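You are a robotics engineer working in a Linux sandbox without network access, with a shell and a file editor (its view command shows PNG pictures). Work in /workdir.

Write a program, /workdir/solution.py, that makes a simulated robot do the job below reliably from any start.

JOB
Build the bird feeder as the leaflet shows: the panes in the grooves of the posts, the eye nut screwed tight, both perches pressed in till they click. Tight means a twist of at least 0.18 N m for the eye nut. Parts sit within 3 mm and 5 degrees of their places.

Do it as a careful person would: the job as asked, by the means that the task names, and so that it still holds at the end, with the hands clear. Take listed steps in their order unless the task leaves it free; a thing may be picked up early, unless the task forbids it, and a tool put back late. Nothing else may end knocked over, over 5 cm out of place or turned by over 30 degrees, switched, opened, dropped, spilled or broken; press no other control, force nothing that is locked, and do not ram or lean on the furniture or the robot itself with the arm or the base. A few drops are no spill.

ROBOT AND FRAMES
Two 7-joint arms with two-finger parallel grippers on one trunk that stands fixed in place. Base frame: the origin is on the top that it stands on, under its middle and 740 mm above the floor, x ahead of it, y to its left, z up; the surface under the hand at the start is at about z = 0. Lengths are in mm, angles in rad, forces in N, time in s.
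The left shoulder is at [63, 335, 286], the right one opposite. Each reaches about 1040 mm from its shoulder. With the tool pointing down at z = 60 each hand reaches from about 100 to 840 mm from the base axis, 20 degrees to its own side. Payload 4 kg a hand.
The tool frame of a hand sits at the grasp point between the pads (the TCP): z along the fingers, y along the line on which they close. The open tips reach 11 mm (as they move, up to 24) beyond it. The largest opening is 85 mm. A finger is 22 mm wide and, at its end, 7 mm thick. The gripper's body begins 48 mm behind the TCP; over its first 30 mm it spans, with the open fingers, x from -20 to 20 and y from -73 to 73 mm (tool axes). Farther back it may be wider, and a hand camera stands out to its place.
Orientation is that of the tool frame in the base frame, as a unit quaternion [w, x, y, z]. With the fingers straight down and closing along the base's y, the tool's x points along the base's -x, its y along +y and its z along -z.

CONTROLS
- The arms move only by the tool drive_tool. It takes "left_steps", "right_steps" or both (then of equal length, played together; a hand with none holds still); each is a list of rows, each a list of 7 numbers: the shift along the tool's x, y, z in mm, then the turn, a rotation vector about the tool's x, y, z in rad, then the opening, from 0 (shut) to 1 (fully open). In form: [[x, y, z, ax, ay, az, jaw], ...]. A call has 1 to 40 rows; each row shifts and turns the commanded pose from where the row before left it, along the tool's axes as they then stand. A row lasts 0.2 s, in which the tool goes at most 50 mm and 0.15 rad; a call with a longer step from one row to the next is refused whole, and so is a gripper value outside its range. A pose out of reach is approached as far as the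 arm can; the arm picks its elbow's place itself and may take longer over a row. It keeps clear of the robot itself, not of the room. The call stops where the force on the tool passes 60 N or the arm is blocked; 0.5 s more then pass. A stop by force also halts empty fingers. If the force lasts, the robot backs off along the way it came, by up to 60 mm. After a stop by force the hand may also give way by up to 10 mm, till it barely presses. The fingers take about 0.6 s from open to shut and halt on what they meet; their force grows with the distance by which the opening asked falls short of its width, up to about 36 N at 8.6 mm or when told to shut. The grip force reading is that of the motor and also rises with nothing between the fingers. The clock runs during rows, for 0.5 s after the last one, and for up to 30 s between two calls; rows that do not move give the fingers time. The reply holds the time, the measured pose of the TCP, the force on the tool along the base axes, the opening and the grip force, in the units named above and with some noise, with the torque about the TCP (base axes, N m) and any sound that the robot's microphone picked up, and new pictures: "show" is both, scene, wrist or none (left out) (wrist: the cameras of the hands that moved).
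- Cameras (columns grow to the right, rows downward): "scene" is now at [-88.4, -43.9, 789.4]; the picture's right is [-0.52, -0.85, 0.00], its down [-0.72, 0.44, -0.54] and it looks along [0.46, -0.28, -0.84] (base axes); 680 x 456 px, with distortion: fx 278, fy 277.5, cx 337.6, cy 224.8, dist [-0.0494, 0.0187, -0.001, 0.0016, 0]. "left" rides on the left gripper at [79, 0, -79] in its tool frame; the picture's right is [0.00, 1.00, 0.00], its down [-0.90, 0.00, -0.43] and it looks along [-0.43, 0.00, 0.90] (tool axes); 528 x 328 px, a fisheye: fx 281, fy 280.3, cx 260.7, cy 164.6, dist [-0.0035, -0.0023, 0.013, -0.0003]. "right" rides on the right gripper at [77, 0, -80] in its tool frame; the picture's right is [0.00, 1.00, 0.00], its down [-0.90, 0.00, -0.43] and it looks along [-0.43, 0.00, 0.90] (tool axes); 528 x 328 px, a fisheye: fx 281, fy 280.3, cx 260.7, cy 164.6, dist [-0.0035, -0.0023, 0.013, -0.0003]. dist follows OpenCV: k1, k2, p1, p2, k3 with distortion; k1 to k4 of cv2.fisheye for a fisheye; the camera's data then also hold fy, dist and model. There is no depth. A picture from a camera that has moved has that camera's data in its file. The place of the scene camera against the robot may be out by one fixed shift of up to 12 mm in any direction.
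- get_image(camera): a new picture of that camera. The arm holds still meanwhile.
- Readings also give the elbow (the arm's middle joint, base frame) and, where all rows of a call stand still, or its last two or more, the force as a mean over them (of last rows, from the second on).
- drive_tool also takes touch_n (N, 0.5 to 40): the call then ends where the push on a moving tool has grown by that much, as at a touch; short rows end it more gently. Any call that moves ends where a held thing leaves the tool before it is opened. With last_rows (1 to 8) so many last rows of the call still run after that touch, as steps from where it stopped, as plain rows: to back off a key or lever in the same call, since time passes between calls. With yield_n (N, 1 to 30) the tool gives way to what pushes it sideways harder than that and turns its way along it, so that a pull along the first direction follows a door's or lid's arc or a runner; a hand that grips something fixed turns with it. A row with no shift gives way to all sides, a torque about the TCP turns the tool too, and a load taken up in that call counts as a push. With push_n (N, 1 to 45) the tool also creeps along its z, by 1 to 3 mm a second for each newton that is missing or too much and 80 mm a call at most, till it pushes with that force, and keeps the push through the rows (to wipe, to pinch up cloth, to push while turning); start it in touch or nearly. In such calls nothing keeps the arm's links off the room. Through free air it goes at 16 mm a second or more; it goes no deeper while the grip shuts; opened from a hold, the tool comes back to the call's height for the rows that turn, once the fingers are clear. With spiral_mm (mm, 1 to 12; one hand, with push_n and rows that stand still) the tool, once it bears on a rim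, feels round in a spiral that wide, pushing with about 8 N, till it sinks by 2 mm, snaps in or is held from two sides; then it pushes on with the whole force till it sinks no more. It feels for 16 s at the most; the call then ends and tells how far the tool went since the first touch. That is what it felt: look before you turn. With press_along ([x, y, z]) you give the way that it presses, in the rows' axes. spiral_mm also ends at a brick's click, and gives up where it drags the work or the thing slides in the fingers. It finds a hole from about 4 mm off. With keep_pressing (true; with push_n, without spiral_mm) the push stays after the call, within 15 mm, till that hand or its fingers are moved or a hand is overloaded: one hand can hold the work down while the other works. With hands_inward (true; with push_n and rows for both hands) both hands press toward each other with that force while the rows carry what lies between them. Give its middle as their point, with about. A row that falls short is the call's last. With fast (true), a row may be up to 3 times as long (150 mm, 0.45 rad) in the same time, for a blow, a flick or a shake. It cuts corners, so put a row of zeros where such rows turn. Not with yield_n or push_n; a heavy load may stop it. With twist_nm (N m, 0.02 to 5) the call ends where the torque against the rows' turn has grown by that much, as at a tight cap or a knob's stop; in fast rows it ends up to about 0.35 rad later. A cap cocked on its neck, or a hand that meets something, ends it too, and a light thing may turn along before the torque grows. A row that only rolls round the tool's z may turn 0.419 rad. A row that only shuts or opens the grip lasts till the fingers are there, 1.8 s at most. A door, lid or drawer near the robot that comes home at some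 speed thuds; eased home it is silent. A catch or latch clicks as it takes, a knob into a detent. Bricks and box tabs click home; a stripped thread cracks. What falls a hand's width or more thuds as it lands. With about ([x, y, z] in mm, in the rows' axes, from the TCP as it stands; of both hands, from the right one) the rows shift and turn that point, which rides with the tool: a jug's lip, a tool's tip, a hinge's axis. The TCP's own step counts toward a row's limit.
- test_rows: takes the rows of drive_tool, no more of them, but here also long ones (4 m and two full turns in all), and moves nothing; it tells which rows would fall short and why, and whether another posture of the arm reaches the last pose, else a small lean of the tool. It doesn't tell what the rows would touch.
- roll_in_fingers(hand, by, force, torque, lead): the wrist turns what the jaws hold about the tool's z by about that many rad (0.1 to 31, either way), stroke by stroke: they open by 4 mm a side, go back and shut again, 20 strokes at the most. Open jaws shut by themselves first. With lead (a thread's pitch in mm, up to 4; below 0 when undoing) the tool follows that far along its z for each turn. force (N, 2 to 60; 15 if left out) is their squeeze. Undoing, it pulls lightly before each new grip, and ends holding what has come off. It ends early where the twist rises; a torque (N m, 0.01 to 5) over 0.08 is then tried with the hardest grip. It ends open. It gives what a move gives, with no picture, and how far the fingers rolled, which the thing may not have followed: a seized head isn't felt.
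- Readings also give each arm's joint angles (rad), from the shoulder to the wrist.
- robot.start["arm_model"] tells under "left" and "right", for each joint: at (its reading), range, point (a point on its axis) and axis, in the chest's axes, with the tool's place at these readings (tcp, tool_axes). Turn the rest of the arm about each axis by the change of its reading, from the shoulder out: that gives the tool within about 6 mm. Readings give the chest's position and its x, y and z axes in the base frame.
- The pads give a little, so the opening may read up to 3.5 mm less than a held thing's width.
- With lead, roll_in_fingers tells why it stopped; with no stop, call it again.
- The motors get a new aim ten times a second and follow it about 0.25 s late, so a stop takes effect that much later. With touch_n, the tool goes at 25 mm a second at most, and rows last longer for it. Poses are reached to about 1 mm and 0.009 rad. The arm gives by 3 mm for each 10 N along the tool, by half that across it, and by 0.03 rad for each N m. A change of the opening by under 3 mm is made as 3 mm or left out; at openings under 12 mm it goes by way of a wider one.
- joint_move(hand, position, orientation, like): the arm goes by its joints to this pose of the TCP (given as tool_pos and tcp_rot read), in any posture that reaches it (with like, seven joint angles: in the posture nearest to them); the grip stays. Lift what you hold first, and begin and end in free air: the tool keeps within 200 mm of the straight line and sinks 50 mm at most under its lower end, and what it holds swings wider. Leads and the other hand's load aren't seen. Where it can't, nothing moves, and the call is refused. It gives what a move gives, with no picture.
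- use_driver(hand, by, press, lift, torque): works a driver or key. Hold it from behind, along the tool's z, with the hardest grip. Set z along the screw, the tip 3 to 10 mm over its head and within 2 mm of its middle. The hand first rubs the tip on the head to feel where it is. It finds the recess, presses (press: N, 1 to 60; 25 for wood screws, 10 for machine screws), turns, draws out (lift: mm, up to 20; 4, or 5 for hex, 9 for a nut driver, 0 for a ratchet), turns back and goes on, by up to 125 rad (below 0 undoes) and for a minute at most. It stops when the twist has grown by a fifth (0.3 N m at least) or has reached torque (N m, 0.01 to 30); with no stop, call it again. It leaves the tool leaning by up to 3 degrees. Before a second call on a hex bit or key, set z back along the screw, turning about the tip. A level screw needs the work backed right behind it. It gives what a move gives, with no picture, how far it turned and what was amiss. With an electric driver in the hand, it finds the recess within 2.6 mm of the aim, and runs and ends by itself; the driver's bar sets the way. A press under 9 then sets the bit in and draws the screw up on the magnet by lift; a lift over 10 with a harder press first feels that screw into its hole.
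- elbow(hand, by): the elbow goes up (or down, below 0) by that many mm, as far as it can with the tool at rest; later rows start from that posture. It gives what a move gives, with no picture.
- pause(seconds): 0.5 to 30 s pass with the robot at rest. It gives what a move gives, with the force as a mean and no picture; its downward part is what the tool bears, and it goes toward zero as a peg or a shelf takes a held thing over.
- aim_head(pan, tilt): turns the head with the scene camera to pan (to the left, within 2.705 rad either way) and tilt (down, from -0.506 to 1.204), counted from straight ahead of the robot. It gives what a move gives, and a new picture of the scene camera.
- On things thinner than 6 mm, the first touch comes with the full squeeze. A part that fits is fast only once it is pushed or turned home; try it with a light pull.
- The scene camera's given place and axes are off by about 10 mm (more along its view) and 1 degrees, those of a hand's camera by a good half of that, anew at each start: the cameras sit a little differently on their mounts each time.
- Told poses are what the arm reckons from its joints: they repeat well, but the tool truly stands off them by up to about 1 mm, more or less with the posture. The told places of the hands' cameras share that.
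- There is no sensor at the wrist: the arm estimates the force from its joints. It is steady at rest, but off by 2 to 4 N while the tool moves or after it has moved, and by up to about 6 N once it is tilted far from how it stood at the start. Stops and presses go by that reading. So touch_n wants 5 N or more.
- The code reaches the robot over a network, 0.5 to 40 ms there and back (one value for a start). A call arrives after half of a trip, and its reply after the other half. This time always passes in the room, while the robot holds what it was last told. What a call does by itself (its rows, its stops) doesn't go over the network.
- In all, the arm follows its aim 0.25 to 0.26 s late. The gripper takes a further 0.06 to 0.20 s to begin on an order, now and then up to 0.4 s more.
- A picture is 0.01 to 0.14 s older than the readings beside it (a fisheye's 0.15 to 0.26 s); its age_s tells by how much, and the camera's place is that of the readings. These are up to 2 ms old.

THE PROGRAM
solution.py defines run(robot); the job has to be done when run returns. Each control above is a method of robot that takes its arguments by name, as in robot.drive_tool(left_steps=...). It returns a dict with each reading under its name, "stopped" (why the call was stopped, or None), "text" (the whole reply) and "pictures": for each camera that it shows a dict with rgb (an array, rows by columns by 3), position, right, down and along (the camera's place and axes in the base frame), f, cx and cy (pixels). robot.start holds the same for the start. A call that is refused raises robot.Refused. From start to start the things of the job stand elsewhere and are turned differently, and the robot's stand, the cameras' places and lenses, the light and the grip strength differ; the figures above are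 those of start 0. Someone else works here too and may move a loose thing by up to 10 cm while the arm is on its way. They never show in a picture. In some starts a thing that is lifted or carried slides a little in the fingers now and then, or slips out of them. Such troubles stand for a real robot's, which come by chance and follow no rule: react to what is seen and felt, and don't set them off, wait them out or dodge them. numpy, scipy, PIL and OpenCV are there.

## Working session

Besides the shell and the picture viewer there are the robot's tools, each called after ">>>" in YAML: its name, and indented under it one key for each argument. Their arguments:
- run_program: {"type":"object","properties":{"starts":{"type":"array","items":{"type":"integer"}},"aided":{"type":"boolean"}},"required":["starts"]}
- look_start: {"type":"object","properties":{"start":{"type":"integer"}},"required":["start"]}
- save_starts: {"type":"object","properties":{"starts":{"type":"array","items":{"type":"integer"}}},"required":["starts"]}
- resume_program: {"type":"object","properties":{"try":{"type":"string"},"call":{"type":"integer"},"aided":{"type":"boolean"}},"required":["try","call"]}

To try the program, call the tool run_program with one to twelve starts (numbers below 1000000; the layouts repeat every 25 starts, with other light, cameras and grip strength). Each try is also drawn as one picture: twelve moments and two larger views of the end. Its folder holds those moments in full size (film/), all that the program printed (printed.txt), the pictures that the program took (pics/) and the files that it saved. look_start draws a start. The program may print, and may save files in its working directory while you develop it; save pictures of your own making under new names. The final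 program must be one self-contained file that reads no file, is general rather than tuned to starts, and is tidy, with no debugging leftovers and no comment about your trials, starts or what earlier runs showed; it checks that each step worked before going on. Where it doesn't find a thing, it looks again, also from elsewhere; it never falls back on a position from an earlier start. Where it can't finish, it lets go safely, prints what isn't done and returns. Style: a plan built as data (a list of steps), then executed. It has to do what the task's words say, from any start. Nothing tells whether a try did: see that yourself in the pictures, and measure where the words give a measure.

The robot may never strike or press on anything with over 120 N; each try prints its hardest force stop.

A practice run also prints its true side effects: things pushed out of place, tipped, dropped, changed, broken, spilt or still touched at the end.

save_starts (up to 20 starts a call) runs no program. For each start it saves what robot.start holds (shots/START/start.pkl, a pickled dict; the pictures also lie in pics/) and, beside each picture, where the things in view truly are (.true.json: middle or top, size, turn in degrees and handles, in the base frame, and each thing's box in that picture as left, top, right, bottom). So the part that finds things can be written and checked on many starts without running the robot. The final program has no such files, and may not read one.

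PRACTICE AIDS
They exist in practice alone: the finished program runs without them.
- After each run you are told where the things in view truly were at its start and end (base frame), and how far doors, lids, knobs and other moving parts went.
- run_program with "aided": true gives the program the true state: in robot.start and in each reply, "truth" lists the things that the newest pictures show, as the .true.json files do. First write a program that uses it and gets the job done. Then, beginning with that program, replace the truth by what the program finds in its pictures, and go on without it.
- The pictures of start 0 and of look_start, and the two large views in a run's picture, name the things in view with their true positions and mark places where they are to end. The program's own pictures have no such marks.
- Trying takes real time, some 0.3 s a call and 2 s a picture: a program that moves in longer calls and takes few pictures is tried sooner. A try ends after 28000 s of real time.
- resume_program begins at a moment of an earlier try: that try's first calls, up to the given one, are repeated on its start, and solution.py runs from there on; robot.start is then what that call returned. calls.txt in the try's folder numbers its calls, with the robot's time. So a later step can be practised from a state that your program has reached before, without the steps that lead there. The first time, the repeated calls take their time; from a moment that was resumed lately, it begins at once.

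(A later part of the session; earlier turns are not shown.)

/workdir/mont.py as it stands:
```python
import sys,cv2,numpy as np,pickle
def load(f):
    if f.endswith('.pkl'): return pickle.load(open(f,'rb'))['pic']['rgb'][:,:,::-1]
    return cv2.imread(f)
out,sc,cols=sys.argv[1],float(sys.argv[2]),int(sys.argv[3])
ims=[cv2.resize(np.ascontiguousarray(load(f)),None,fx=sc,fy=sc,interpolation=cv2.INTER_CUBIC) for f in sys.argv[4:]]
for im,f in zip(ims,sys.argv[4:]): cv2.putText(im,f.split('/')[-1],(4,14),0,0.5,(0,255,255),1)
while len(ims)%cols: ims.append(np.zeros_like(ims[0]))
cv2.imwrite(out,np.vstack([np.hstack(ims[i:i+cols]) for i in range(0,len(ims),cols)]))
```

View /workdir/runs/005_start0/film.png

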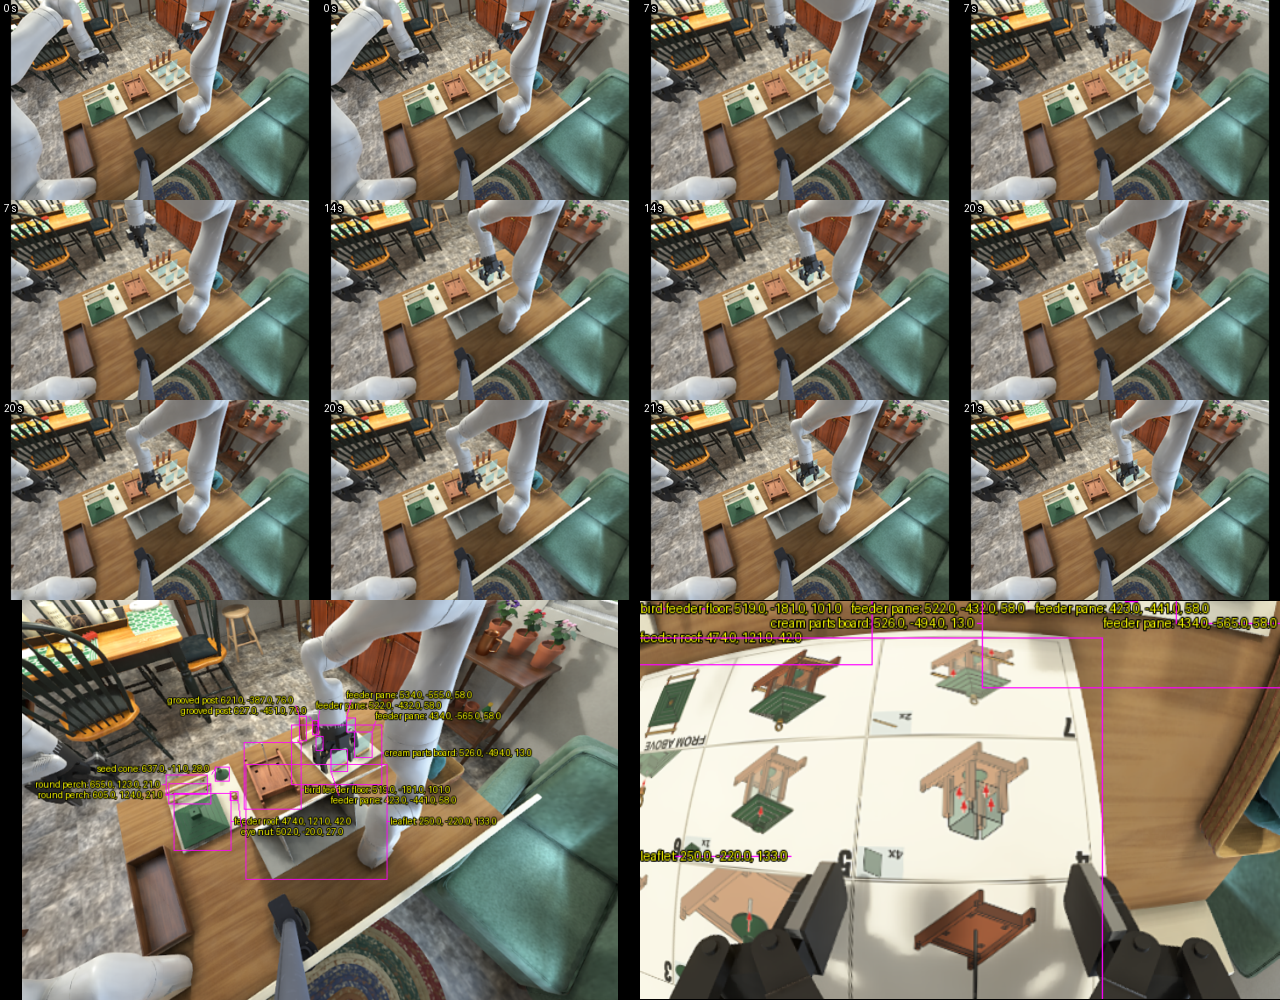

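>>> run_program:
  starts: [0]
  aided: true

```text
start 0: the program ran to its end; ended at 373 s after 307 calls; force stops 0; side effects: none; picture: runs/006_start0/film.png
truly, at the start (base frame, mm): bird feeder floor middle [519.0, -181.0, 101.0], turned 84.0 degrees; seed cone middle [637.0, -11.0, 28.0], turned 89.0 degrees; grooved post middle [640.0, -581.0, 76.0], turned 95.0 degrees; feeder pane middle [423.0, -441.0, 58.0], turned 95.0 degrees; grooved post middle [633.0, -516.0, 76.0], turned 95.0 degrees; feeder pane middle [434.0, -565.0, 58.0], turned 95.0 degrees; grooved post middle [627.0, -451.0, 76.0], turned -175.0 degrees; feeder pane middle [522.0, -432.0, 58.0], turned 95.0 degrees; grooved post middle [621.0, -387.0, 76.0], turned 5.0 degrees; feeder pane middle [534.0, -555.0, 58.0], turned 95.0 degrees; feeder roof middle [474.0, 121.0, 42.0], turned 89.0 degrees; eye nut middle [502.0, -20.0, 27.0], turned 89.0 degrees; round perch middle [605.0, 124.0, 21.0], turned 89.0 degrees; round perch middle [655.0, 123.0, 21.0], turned 89.0 degrees; cream parts board middle [533.0, 80.0, 11.0], turned 89.0 degrees; cream parts board middle [526.0, -494.0, 13.0], turned 95.0 degrees
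truly, at the end (base frame, mm): bird feeder floor middle [517.0, -238.0, 101.0], turned 83.0 degrees; seed cone middle [637.0, -11.0, 28.0], turned 89.0 degrees; grooved post middle [640.0, -581.0, 76.0], turned 95.0 degrees; feeder pane middle [423.0, -441.0, 58.0], turned 95.0 degrees; grooved post middle [633.0, -516.0, 76.0], turned 95.0 degrees; feeder pane middle [434.0, -565.0, 58.0], turned 95.0 degrees; grooved post middle [627.0, -451.0, 76.0], turned -175.0 degrees; feeder pane middle [522.0, -432.0, 58.0], turned 95.0 degrees; grooved post middle [621.0, -387.0, 76.0], turned 5.0 degrees; feeder pane middle [534.0, -555.0, 58.0], turned 95.0 degrees; feeder roof middle [474.0, 121.0, 42.0], turned 89.0 degrees; eye nut middle [502.0, -20.0, 27.0], turned 89.0 degrees; round perch middle [605.0, 124.0, 21.0], turned 89.0 degrees; round perch middle [655.0, 123.0, 21.0], turned 89.0 degrees; leaflet middle [250.0, -220.0, 133.0], turned 90.0 degrees; scrap tray middle [280.0, 315.0, 23.0], turned 90.0 degrees
3
right go [ 464.3 -501.2  198.7] err [ 0.4 -0.1 -0.3] ang [-0.21  0.09 -0.05] f [ 0.4 -1.9  2.5] gap 85.3 q [-0.688, 0.302, -0.229, 1.934, -0.112, 0.688, 0.641] t 340.4
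R 17 300
right go [ 464.5 -501.2  290. ] err [0.1 0.3 0.7] ang [0. 0. 0.] f [ 2.5 -1.3 -0.2] gap 85.3 q [-0.688, 0.187, -0.22, 1.749, -0.117, 0.984, 0.616] t 343.8
right go [ 464.6 -500.9  290.7] err [ 0.5 -0.4 -0.1] ang [ 0.23 -0.28  0.07] f [ 1.4 -3.2  0.1] gap 85.3 q [-0.405, 0.33, 0.002, 1.511, -0.005, 1.3, -0.724] t 346.1
right go [ 495.8 -204.2  290. ] err [-0.7  0.3 -0.3] ang [-0.24 -0.04 -0.13] f [ 0.5  0.8 -0.7] gap 85.3 q [0.763, 0.476, 0.728, 1.398, -0.248, 1.454, -2.402] t 348.4
right go [ 495.8 -204.2  234.9] err [-0.2 -0.1  0. ] ang [0.09 0.1  0.07] f [ 2.6 -1.1  1.2] gap 85.3 q [0.752, 0.52, 0.705, 1.515, -0.281, 1.302, -2.37] t 349.3
R 18 300
right go [ 495.3 -203.8  290. ] err [-0.3 -0.4  0.1] ang [-0.06 -0.15  0.01] f [ 0.5 -0.8  0.4] gap 85.3 q [0.757, 0.473, 0.721, 1.4, -0.248, 1.452, -2.398] t 352.3
right go [ 542.2 -204.2  290. ] err [ 0.8 -0.1 -1.3] ang [0.26 0.33 0.03] f [ 0.6 -2.8  0.4] gap 85.3 q [0.52, 0.447, 0.351, 1.361, -0.079, 1.311, -0.972] t 355.2
right go [ 542.2 -204.2  234.9] err [-0.1  0.1  0.5] ang [-0.17 -0.11  0.14] f [ 2.4 -1.8  1.5] gap 85.3 q [0.527, 0.48, 0.342, 1.487, -0.082, 1.145, -0.976] t 356.2
R 19 300
right go [ 541.8 -204.2  290. ] err [-0.4  0.1  0.4] ang [ 0.06 -0.15  0.01] f [ 2.7 -2.9 -0.2] gap 85.3 q [0.527, 0.438, 0.347, 1.372, -0.066, 1.302, -0.981] t 359.2
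right go [ 542.2 -157.8  290. ] err [ 0.7 -0.7 -0.4] ang [-0.03  0.05  0.07] f [ 1.3 -2.9  0.1] gap 85.3 q [0.305, 0.443, -0.01, 1.347, -0.04, 1.271, 0.482] t 362.1
right go [ 542.2 -157.8  234.9] err [-0.3  0.  -0.7] ang [ 0.04  0.21 -0.13] f [1.  0.4 1.3] gap 85.3 q [0.304, 0.482, -0.016, 1.47, -0.04, 1.11, 0.483] t 363.0
R 20 300
right go [ 542.1 -157.7  290. ] err [0.  0.3 0.1] ang [ 0.05 -0.1  -0.11] f [ 2.3 -0.8  1. ] gap 85.3 q [0.304, 0.44, -0.017, 1.349, -0.037, 1.269, 0.475] t 366.0
right go [ 495.8 -157.8  290. ] err [-0.   0.1  0.4] ang [ 0.12  0.01 -0.08] f [ 1.8 -2.1  2. ] gap 85.3 q [0.073, 0.461, -0.391, 1.358, 0.082, 1.388, 1.908] t 368.9
right go [ 495.8 -157.8  234.9] err [-0.  -0.1 -0.3] ang [ 0.16  0.12 -0.33] f [ 0.6 -1.5  1.2] gap 85.3 q [0.091, 0.497, -0.353, 1.478, 0.08, 1.229, 1.916] t 369.8
right go [ 495.9 -157.9  330. ] err [-0.4  1.1  0.2] ang [-0.34  0.01  0.48] f [ 1.6 -2.2  0.7] gap 85.3 q [0.098, 0.442, -0.37, 1.25, 0.068, 1.511, 1.918] t 373.2
```

```bash
cd /workdir; python3 - <<'E'
import pickle,glob
for f in sorted(glob.glob('runs/006_start0/[LR]*.pkl')):
    d=pickle.load(open(f,'rb'))
    print(f[-7:-4],[(t['centre'][:2],t['yaw']) for t in (d['truth'] or []) if t['name']=='bird feeder floor'],end='; ')
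E
grep -c STOP runs/006_start0/printed.txt; python3 mont.py v/a.png 1.7 2 runs/006_start0/L0[0-5].pkl; python3 mont.py v/b.png 1.7 2 runs/006_start0/L0[6-9].pkl runs/006_start0/L1[01].pkl
```

```text
L00 [([517.0, -238.0], 83.0)]; L01 [([517.0, -238.0], 83.0)]; L02 [([517.0, -238.0], 83.0)]; L03 [([517.0, -238.0], 83.0)]; L04 [([517.0, -238.0], 83.0)]; L05 [([517.0, -238.0], 83.0)]; L06 [([517.0, -238.0], 83.0)]; L07 [([517.0, -238.0], 83.0)]; L08 [([517.0, -238.0], 83.0)]; L09 [([517.0, -238.0], 83.0)]; L10 [([517.0, -238.0], 83.0)]; L11 [([517.0, -238.0], 83.0)]; L12 [([517.0, -238.0], 83.0)]; L13 [([517.0, -238.0], 83.0)]; L14 [([517.0, -238.0], 83.0)]; L15 [([517.0, -238.0], 83.0)]; L16 [([517.0, -238.0], 83.0)]; L17 [([517.0, -238.0], 83.0)]; L18 [([517.0, -238.0], 83.0)]; L19 [([517.0, -238.0], 83.0)]; L20 [([517.0, -238.0], 83.0)]; L21 [([517.0, -238.0], 83.0)]; L22 [([517.0, -238.0], 83.0)]; L23 [([517.0, -238.0], 83.0)]; L24 [([517.0, -238.0], 83.0)]; L25 [([517.0, -238.0], 83.0)]; L26 [([517.0, -238.0], 83.0)]; L27 [([517.0, -238.0], 83.0)]; L28 [([517.0, -238.0], 83.0)]; R00 [([517.0, -238.0], 83.0)]; R01 [([517.0, -238.0], 83.0)]; R02 [([517.0, -238.0], 83.0)]; R03 [([517.0, -238.0], 83.0)]; R04 [([517.0, -238.0], 83.0)]; R05 [([517.0, -238.0], 83.0)]; R06 [([517.0, -238.0], 83.0)]; R07 [([517.0, -238.0], 83.0)]; R08 [([517.0, -238.0], 83.0)]; R09 [([517.0, -238.0], 83.0)]; R10 [([517.0, -238.0], 83.0)]; R11 [([517.0, -238.0], 83.0)]; R12 [([517.0, -238.0], 83.0)]; R13 [([517.0, -238.0], 83.0)]; R14 [([517.0, -238.0], 83.0)]; R15 [([517.0, -238.0], 83.0)]; R16 [([517.0, -238.0], 83.0)]; R17 [([517.0, -238.0], 83.0)]; R18 [([517.0, -238.0], 83.0)]; R19 [([517.0, -238.0], 83.0)]; R20 [([517.0, -238.0], 83.0)]; 0
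```

View /workdir/v/a.png

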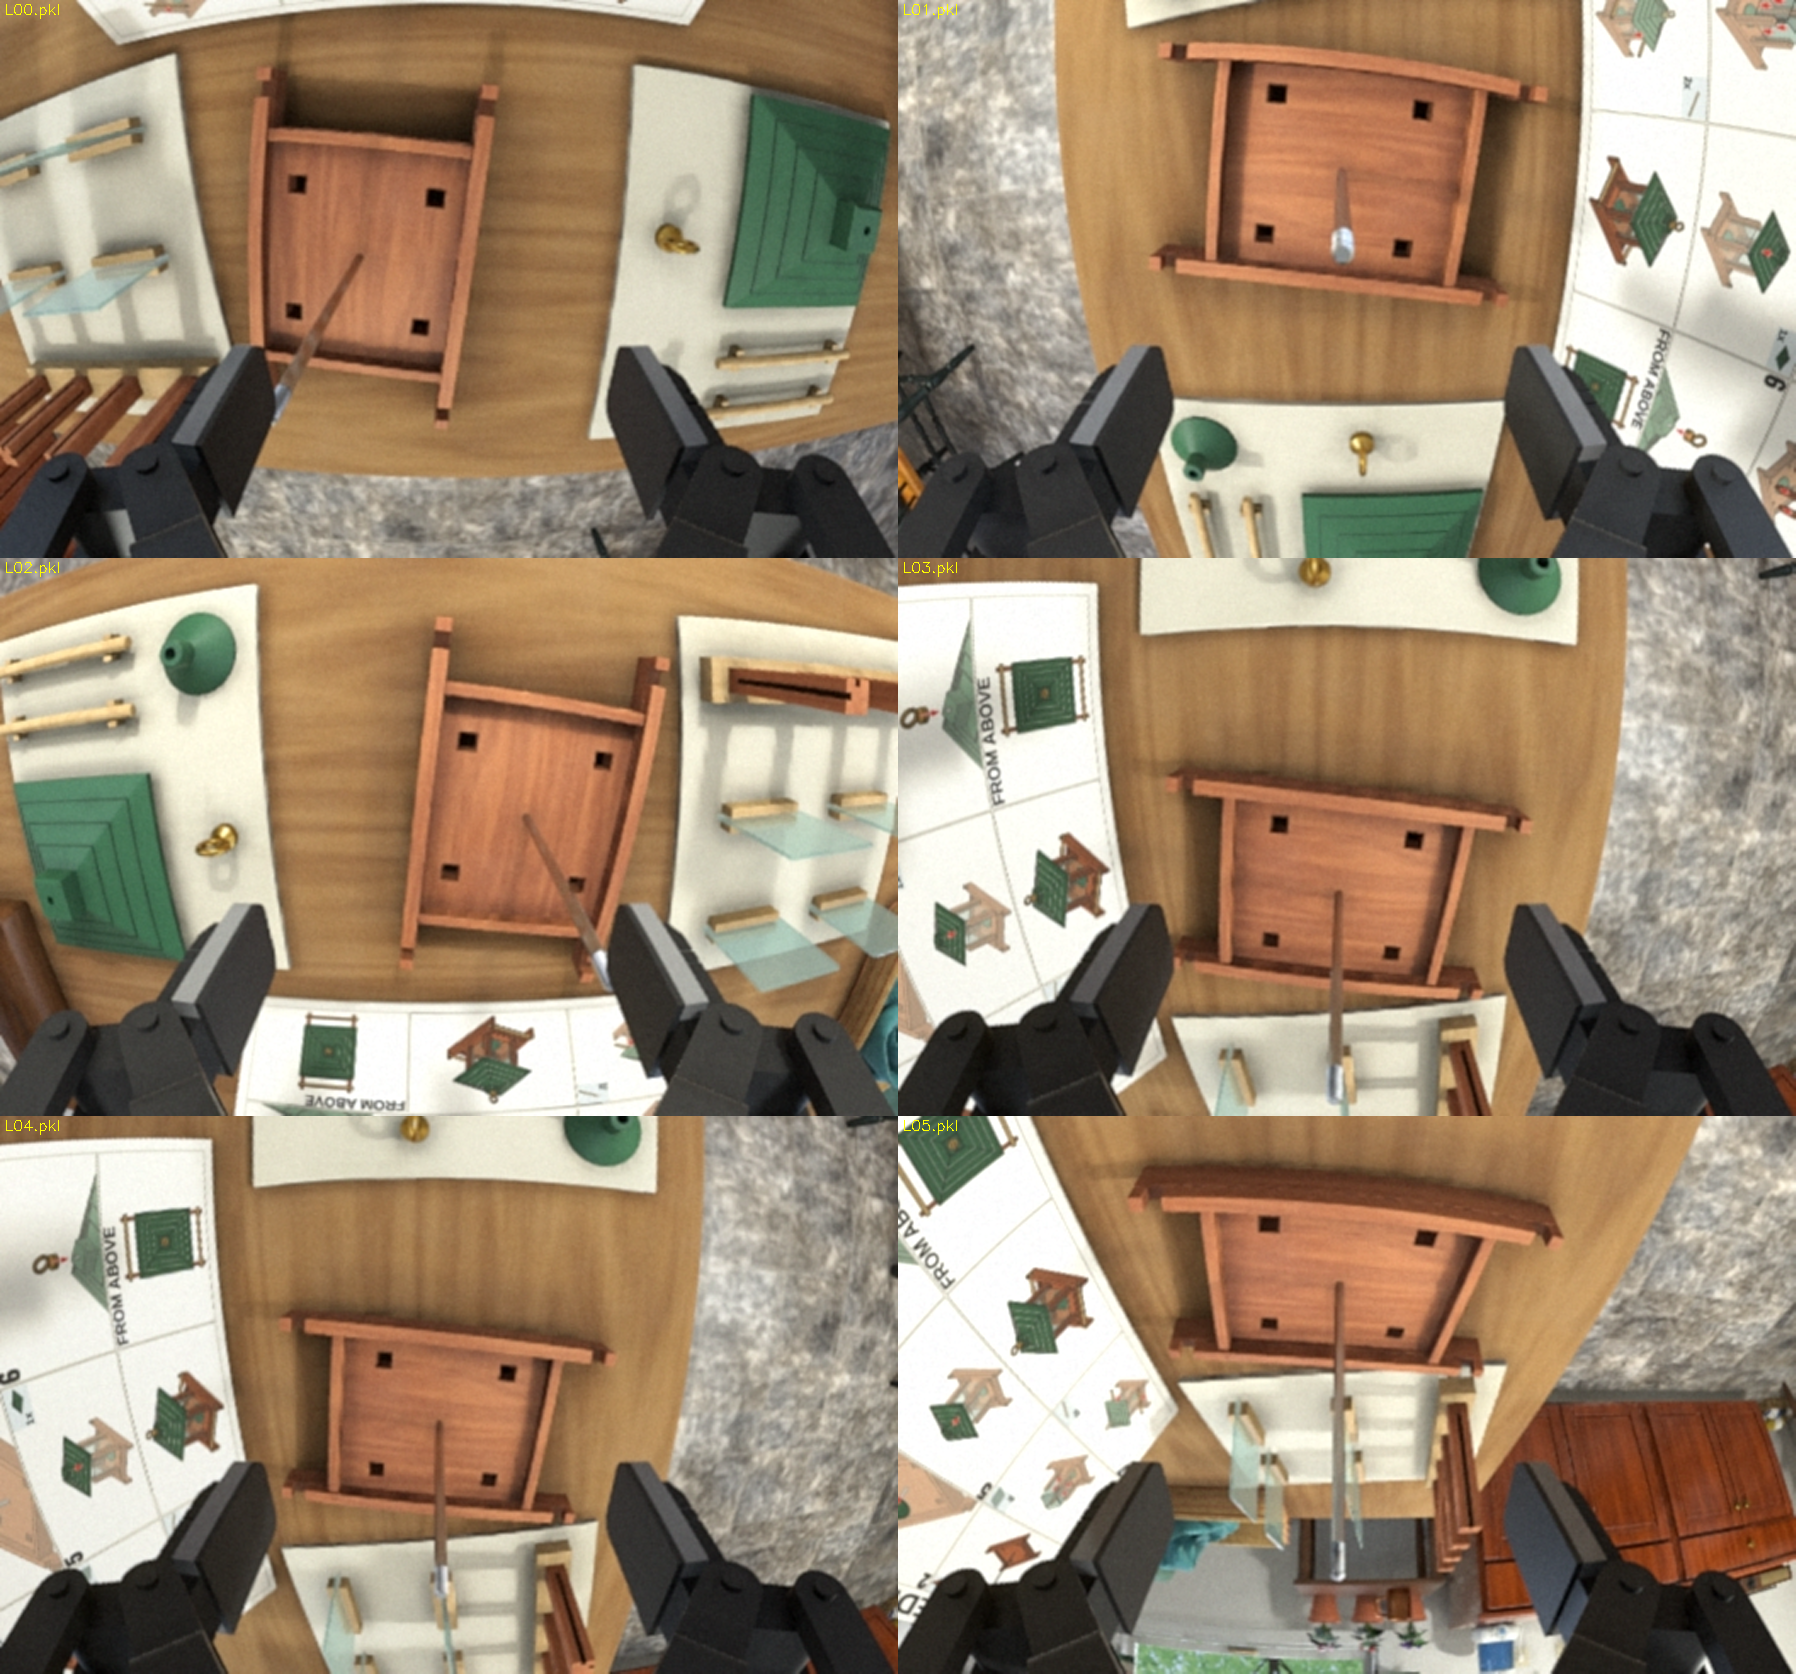

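View /workdir/v/b.png

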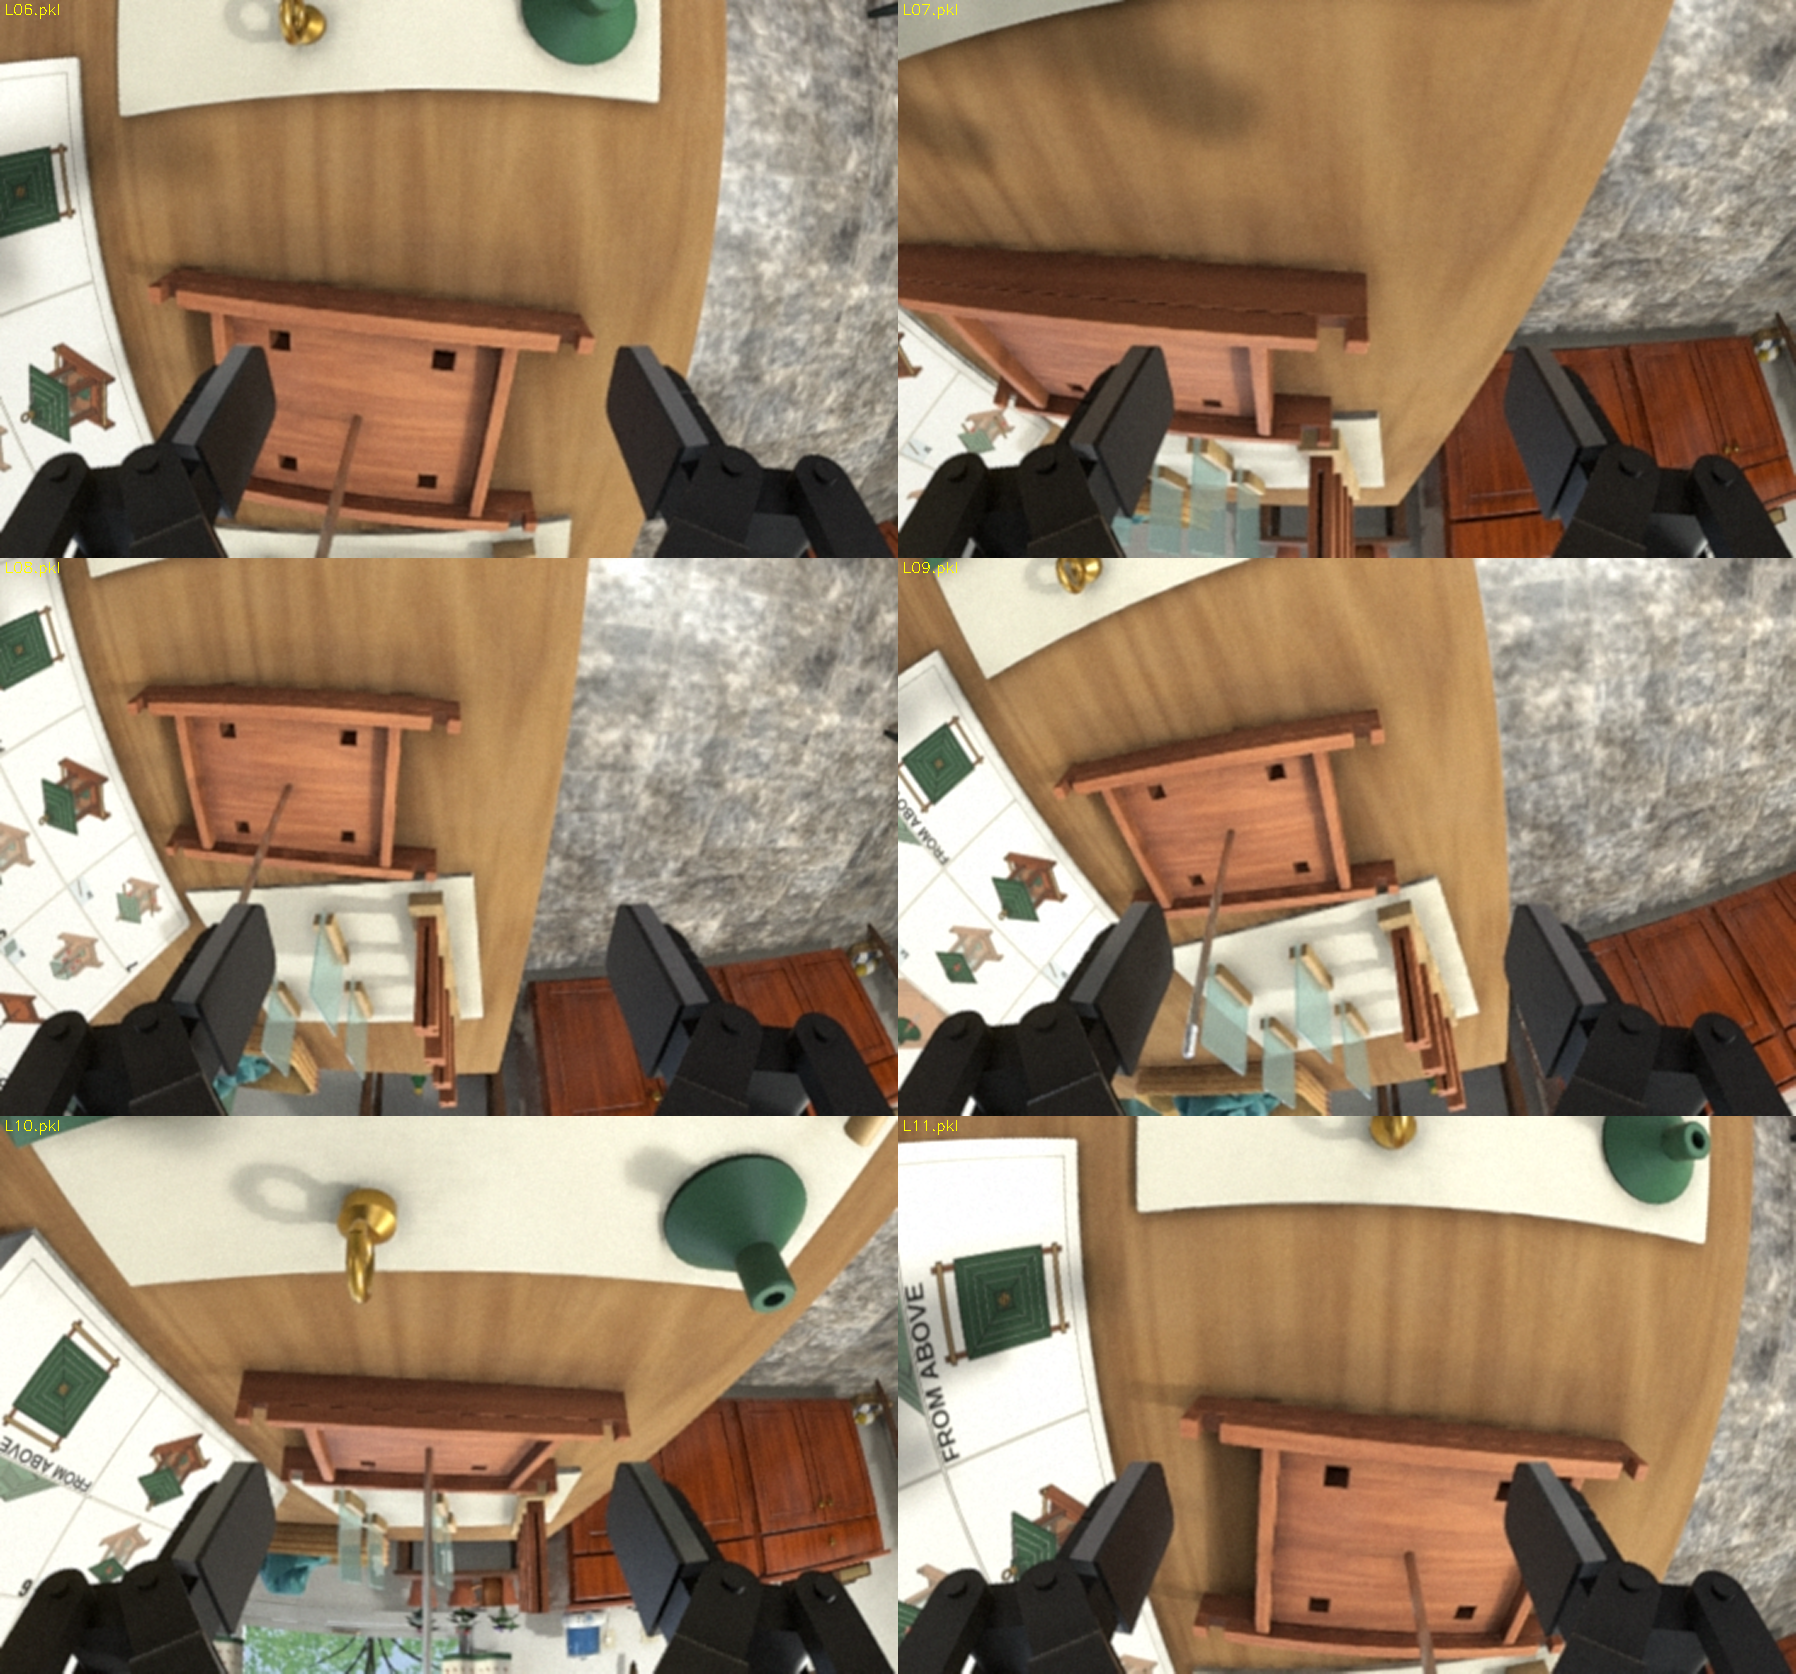

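```bash
cd /workdir; grep -n -A22 '^L 7 ' runs/006_start0/printed.txt | cut -c1-210; python3 mont.py v/a.png 1.7 2 runs/006_start0/L1[2-7].pkl; python3 mont.py v/b.png 1.7 2 runs/006_start0/L1[89].pkl runs/006_start0/L2[0-3].pkl
```

```text
30:L 7 135
31-left go [ 568.7 -131.   290. ] err [ -1.4   0.8 -97.5] ang [-0.33 -0.16  0.07] f [-1.1 -0.9 -0.1] gap 85.3 q [0.803, 1.257, 1.557, 0.042, -1.471, 1.944, -2.299] t 56.7
32-left go [ 635.7 -119.5  290. ] err [-0.2 -0.2  0.5] ang [ 0.01 -0.1  -0.06] f [-0.1 -0.3 -0.8] gap 85.3 q [0.778, 1.082, 1.375, 0.635, -1.642, 1.751, -1.819] t 58.4
33-left go [ 635.7 -119.5   81.3] err [-0.   0.9  0.7] ang [ 0.03 -0.23  0.06] f [-1.4 -0.8  0.1] gap 85.3 q [0.904, 1.337, 1.346, 1.016, -1.77, 1.548, -1.473] t 60.2
34-L 8 145
35-left go [ 635.8 -118.9  290. ] err [0.1 1.1 0.5] ang [0.1  0.1  0.06] f [-0.6 -0.9  0. ] gap 85.3 q [0.777, 1.091, 1.408, 0.632, -1.672, 1.765, -1.824] t 64.1
36-left go [ 635.7 -147.5  290. ] err [-0.3 21.8 -0.4] ang [-30.11  -0.19   0.23] f [-0.3 -0.7 -1.3] gap 85.3 q [0.583, 1.138, 1.422, 0.042, -1.703, 1.803, -2.21] t 65.4
37-left go [ 635.7 -147.5   82.3] err [ -2.   19.  171.7] ang [-25.35  -0.5    0.12] f [ 0.  -1.1  0.2] gap 85.3 q [0.616, 1.18, 1.443, 0.037, -1.648, 1.799, -2.217] t 66.7
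38-L 9 135
39-left go [ 633.7 -128.5  290. ] err [ -1.1   1.3 -24.8] ang [-0.24 -0.4   0.05] f [-0.7 -1.1 -0.4] gap 85.3 q [0.62, 1.164, 1.44, 0.045, -1.641, 1.806, -2.213] t 70.0
40-left go [ 623.  -122.9  290. ] err [  6.5  -3.2 -24.8] ang [-5.16  3.82 86.49] f [-0.7 -1.2 -0.7] gap 85.3 q [0.607, 1.164, 1.428, 0.026, -1.646, 1.815, -2.161] t 71.0
41-left go [ 623.  -122.9   79.6] err [  4.6  -1.8 159.4] ang [-4.73  3.04 74.69] f [-0.2 -0.3  0.6] gap 85.3 q [0.611, 1.201, 1.485, 0.038, -1.709, 1.822, -1.944] t 72.2
42-L 10 230
43-left go [ 627.6 -124.8  290. ] err [ -0.8   0.6 -42.2] ang [-0.15 -0.53  0.23] f [ 0.7 -1.  -0.8] gap 85.3 q [0.609, 1.189, 1.48, 0.033, -1.705, 1.826, -1.95] t 75.3
44-left go [526.3 -13.9 290. ] err [-0.5  0.8  0.2] ang [-0.27  0.28 -0.19] f [-0.2 -0.8 -1. ] gap 85.3 q [1.0, 0.815, 1.351, 1.515, -1.44, 1.719, -1.201] t 78.0
45-left go [526.3 -13.9 115.1] err [ 0.8  1.  -0.7] ang [0.27 0.05 0.15] f [-1.6 -0.5 -1.3] gap 85.3 q [0.956, 1.079, 1.201, 1.717, -1.66, 1.59, -0.892] t 79.6
46-L 11 215
47-left go [527.2 -13.  290. ] err [-0.9  0.   0.2] ang [ 0.18 -0.18 -0.02] f [-0.7 -0.6 -1. ] gap 85.3 q [1.012, 0.82, 1.372, 1.513, -1.44, 1.721, -1.208] t 83.2
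48-left go [ 479.  -127.9  290. ] err [ 0.3  0.8 -0.4] ang [-0.21 -0.17  0.07] f [ 0.  -0.7 -0.2] gap 85.3 q [1.124, 1.049, 1.41, 0.534, -1.073, 1.983, -2.094] t 85.2
49-left go [ 479.  -127.9  140. ] err [ 0.2 -0.4  0.2] ang [-0.37  0.    0.  ] f [ 0.9 -1.5  1.5] gap 85.3 q [1.276, 1.208, 1.398, 0.942, -1.094, 1.679, -1.913] t 86.5
50-L 12 130
51-left go [ 479.2 -128.3  290. ] err [ 0.  -0.8  0.3] ang [ 0.08  0.08 -0.08] f [-0.2 -0.2 -0.4] gap 85.3 q [1.11, 1.045, 1.379, 0.508, -1.058, 1.984, -2.11] t 90.1
52-left go [605.8 -11.  290. ] err [-0.4 -0.9 -0.5] ang [ 0.24 -0.11 -0.08] f [-2.3 -0.1  1.5] gap 85.3 q [1.122, 0.909, 1.335, 1.012, -0.855, 1.473, -0.126] t 93.0
```

View /workdir/v/a.png

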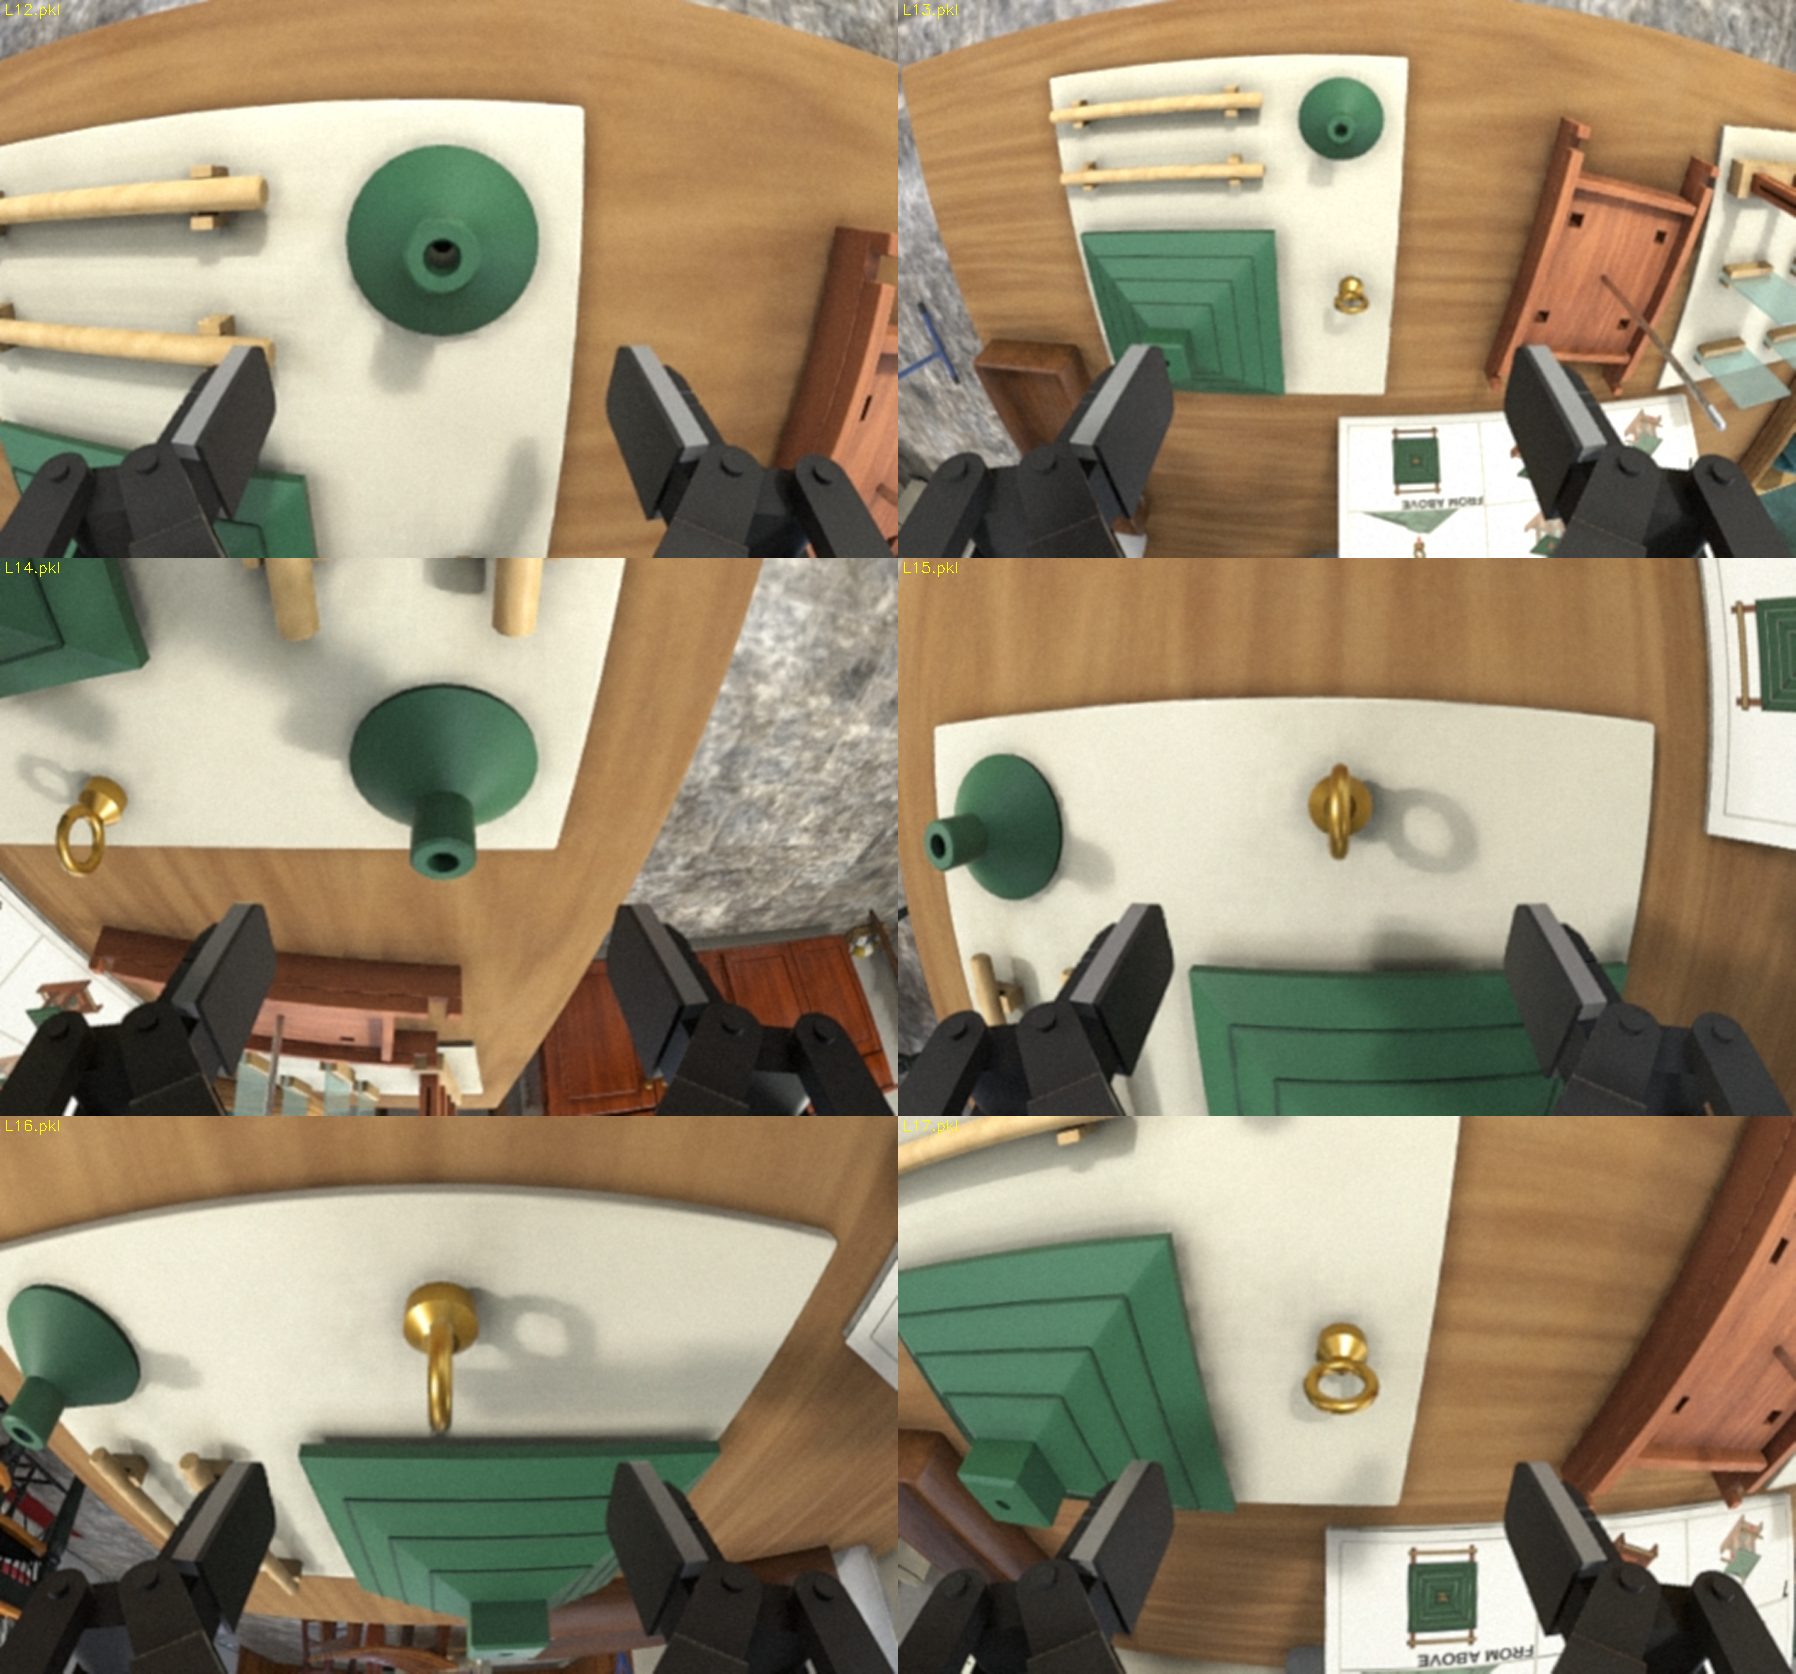

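View /workdir/v/b.png

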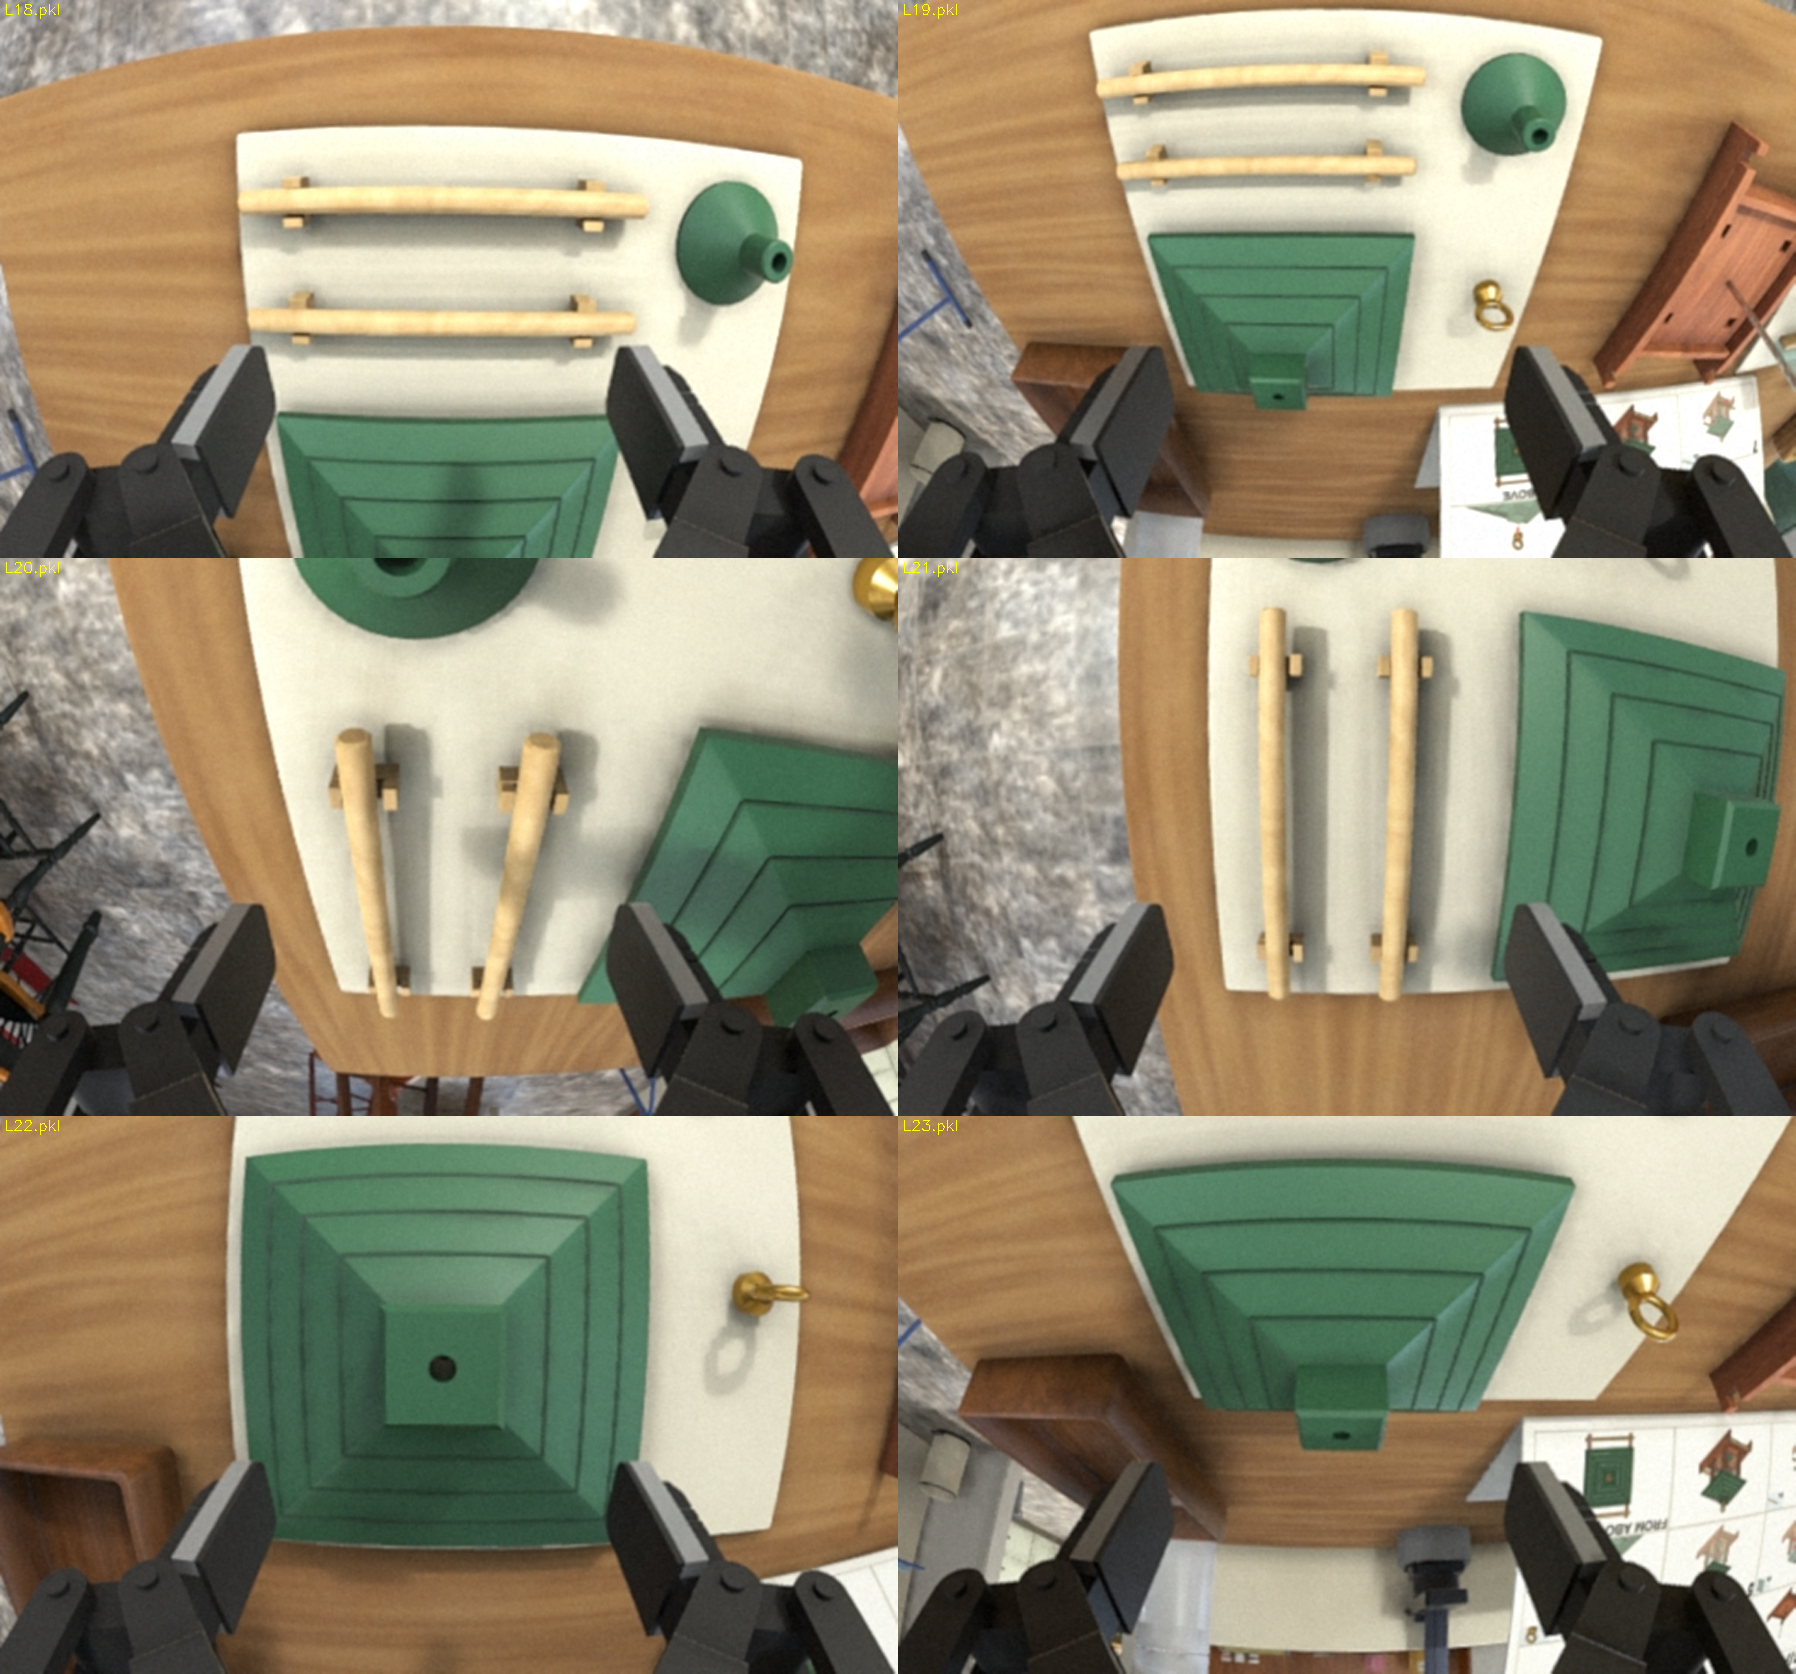

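```bash
cd /workdir; python3 mont.py v/a.png 1.7 2 runs/006_start0/R0[4-9].pkl; python3 mont.py v/b.png 1.7 2 runs/006_start0/R1[0-5].pkl
```

```text
(no output)
```

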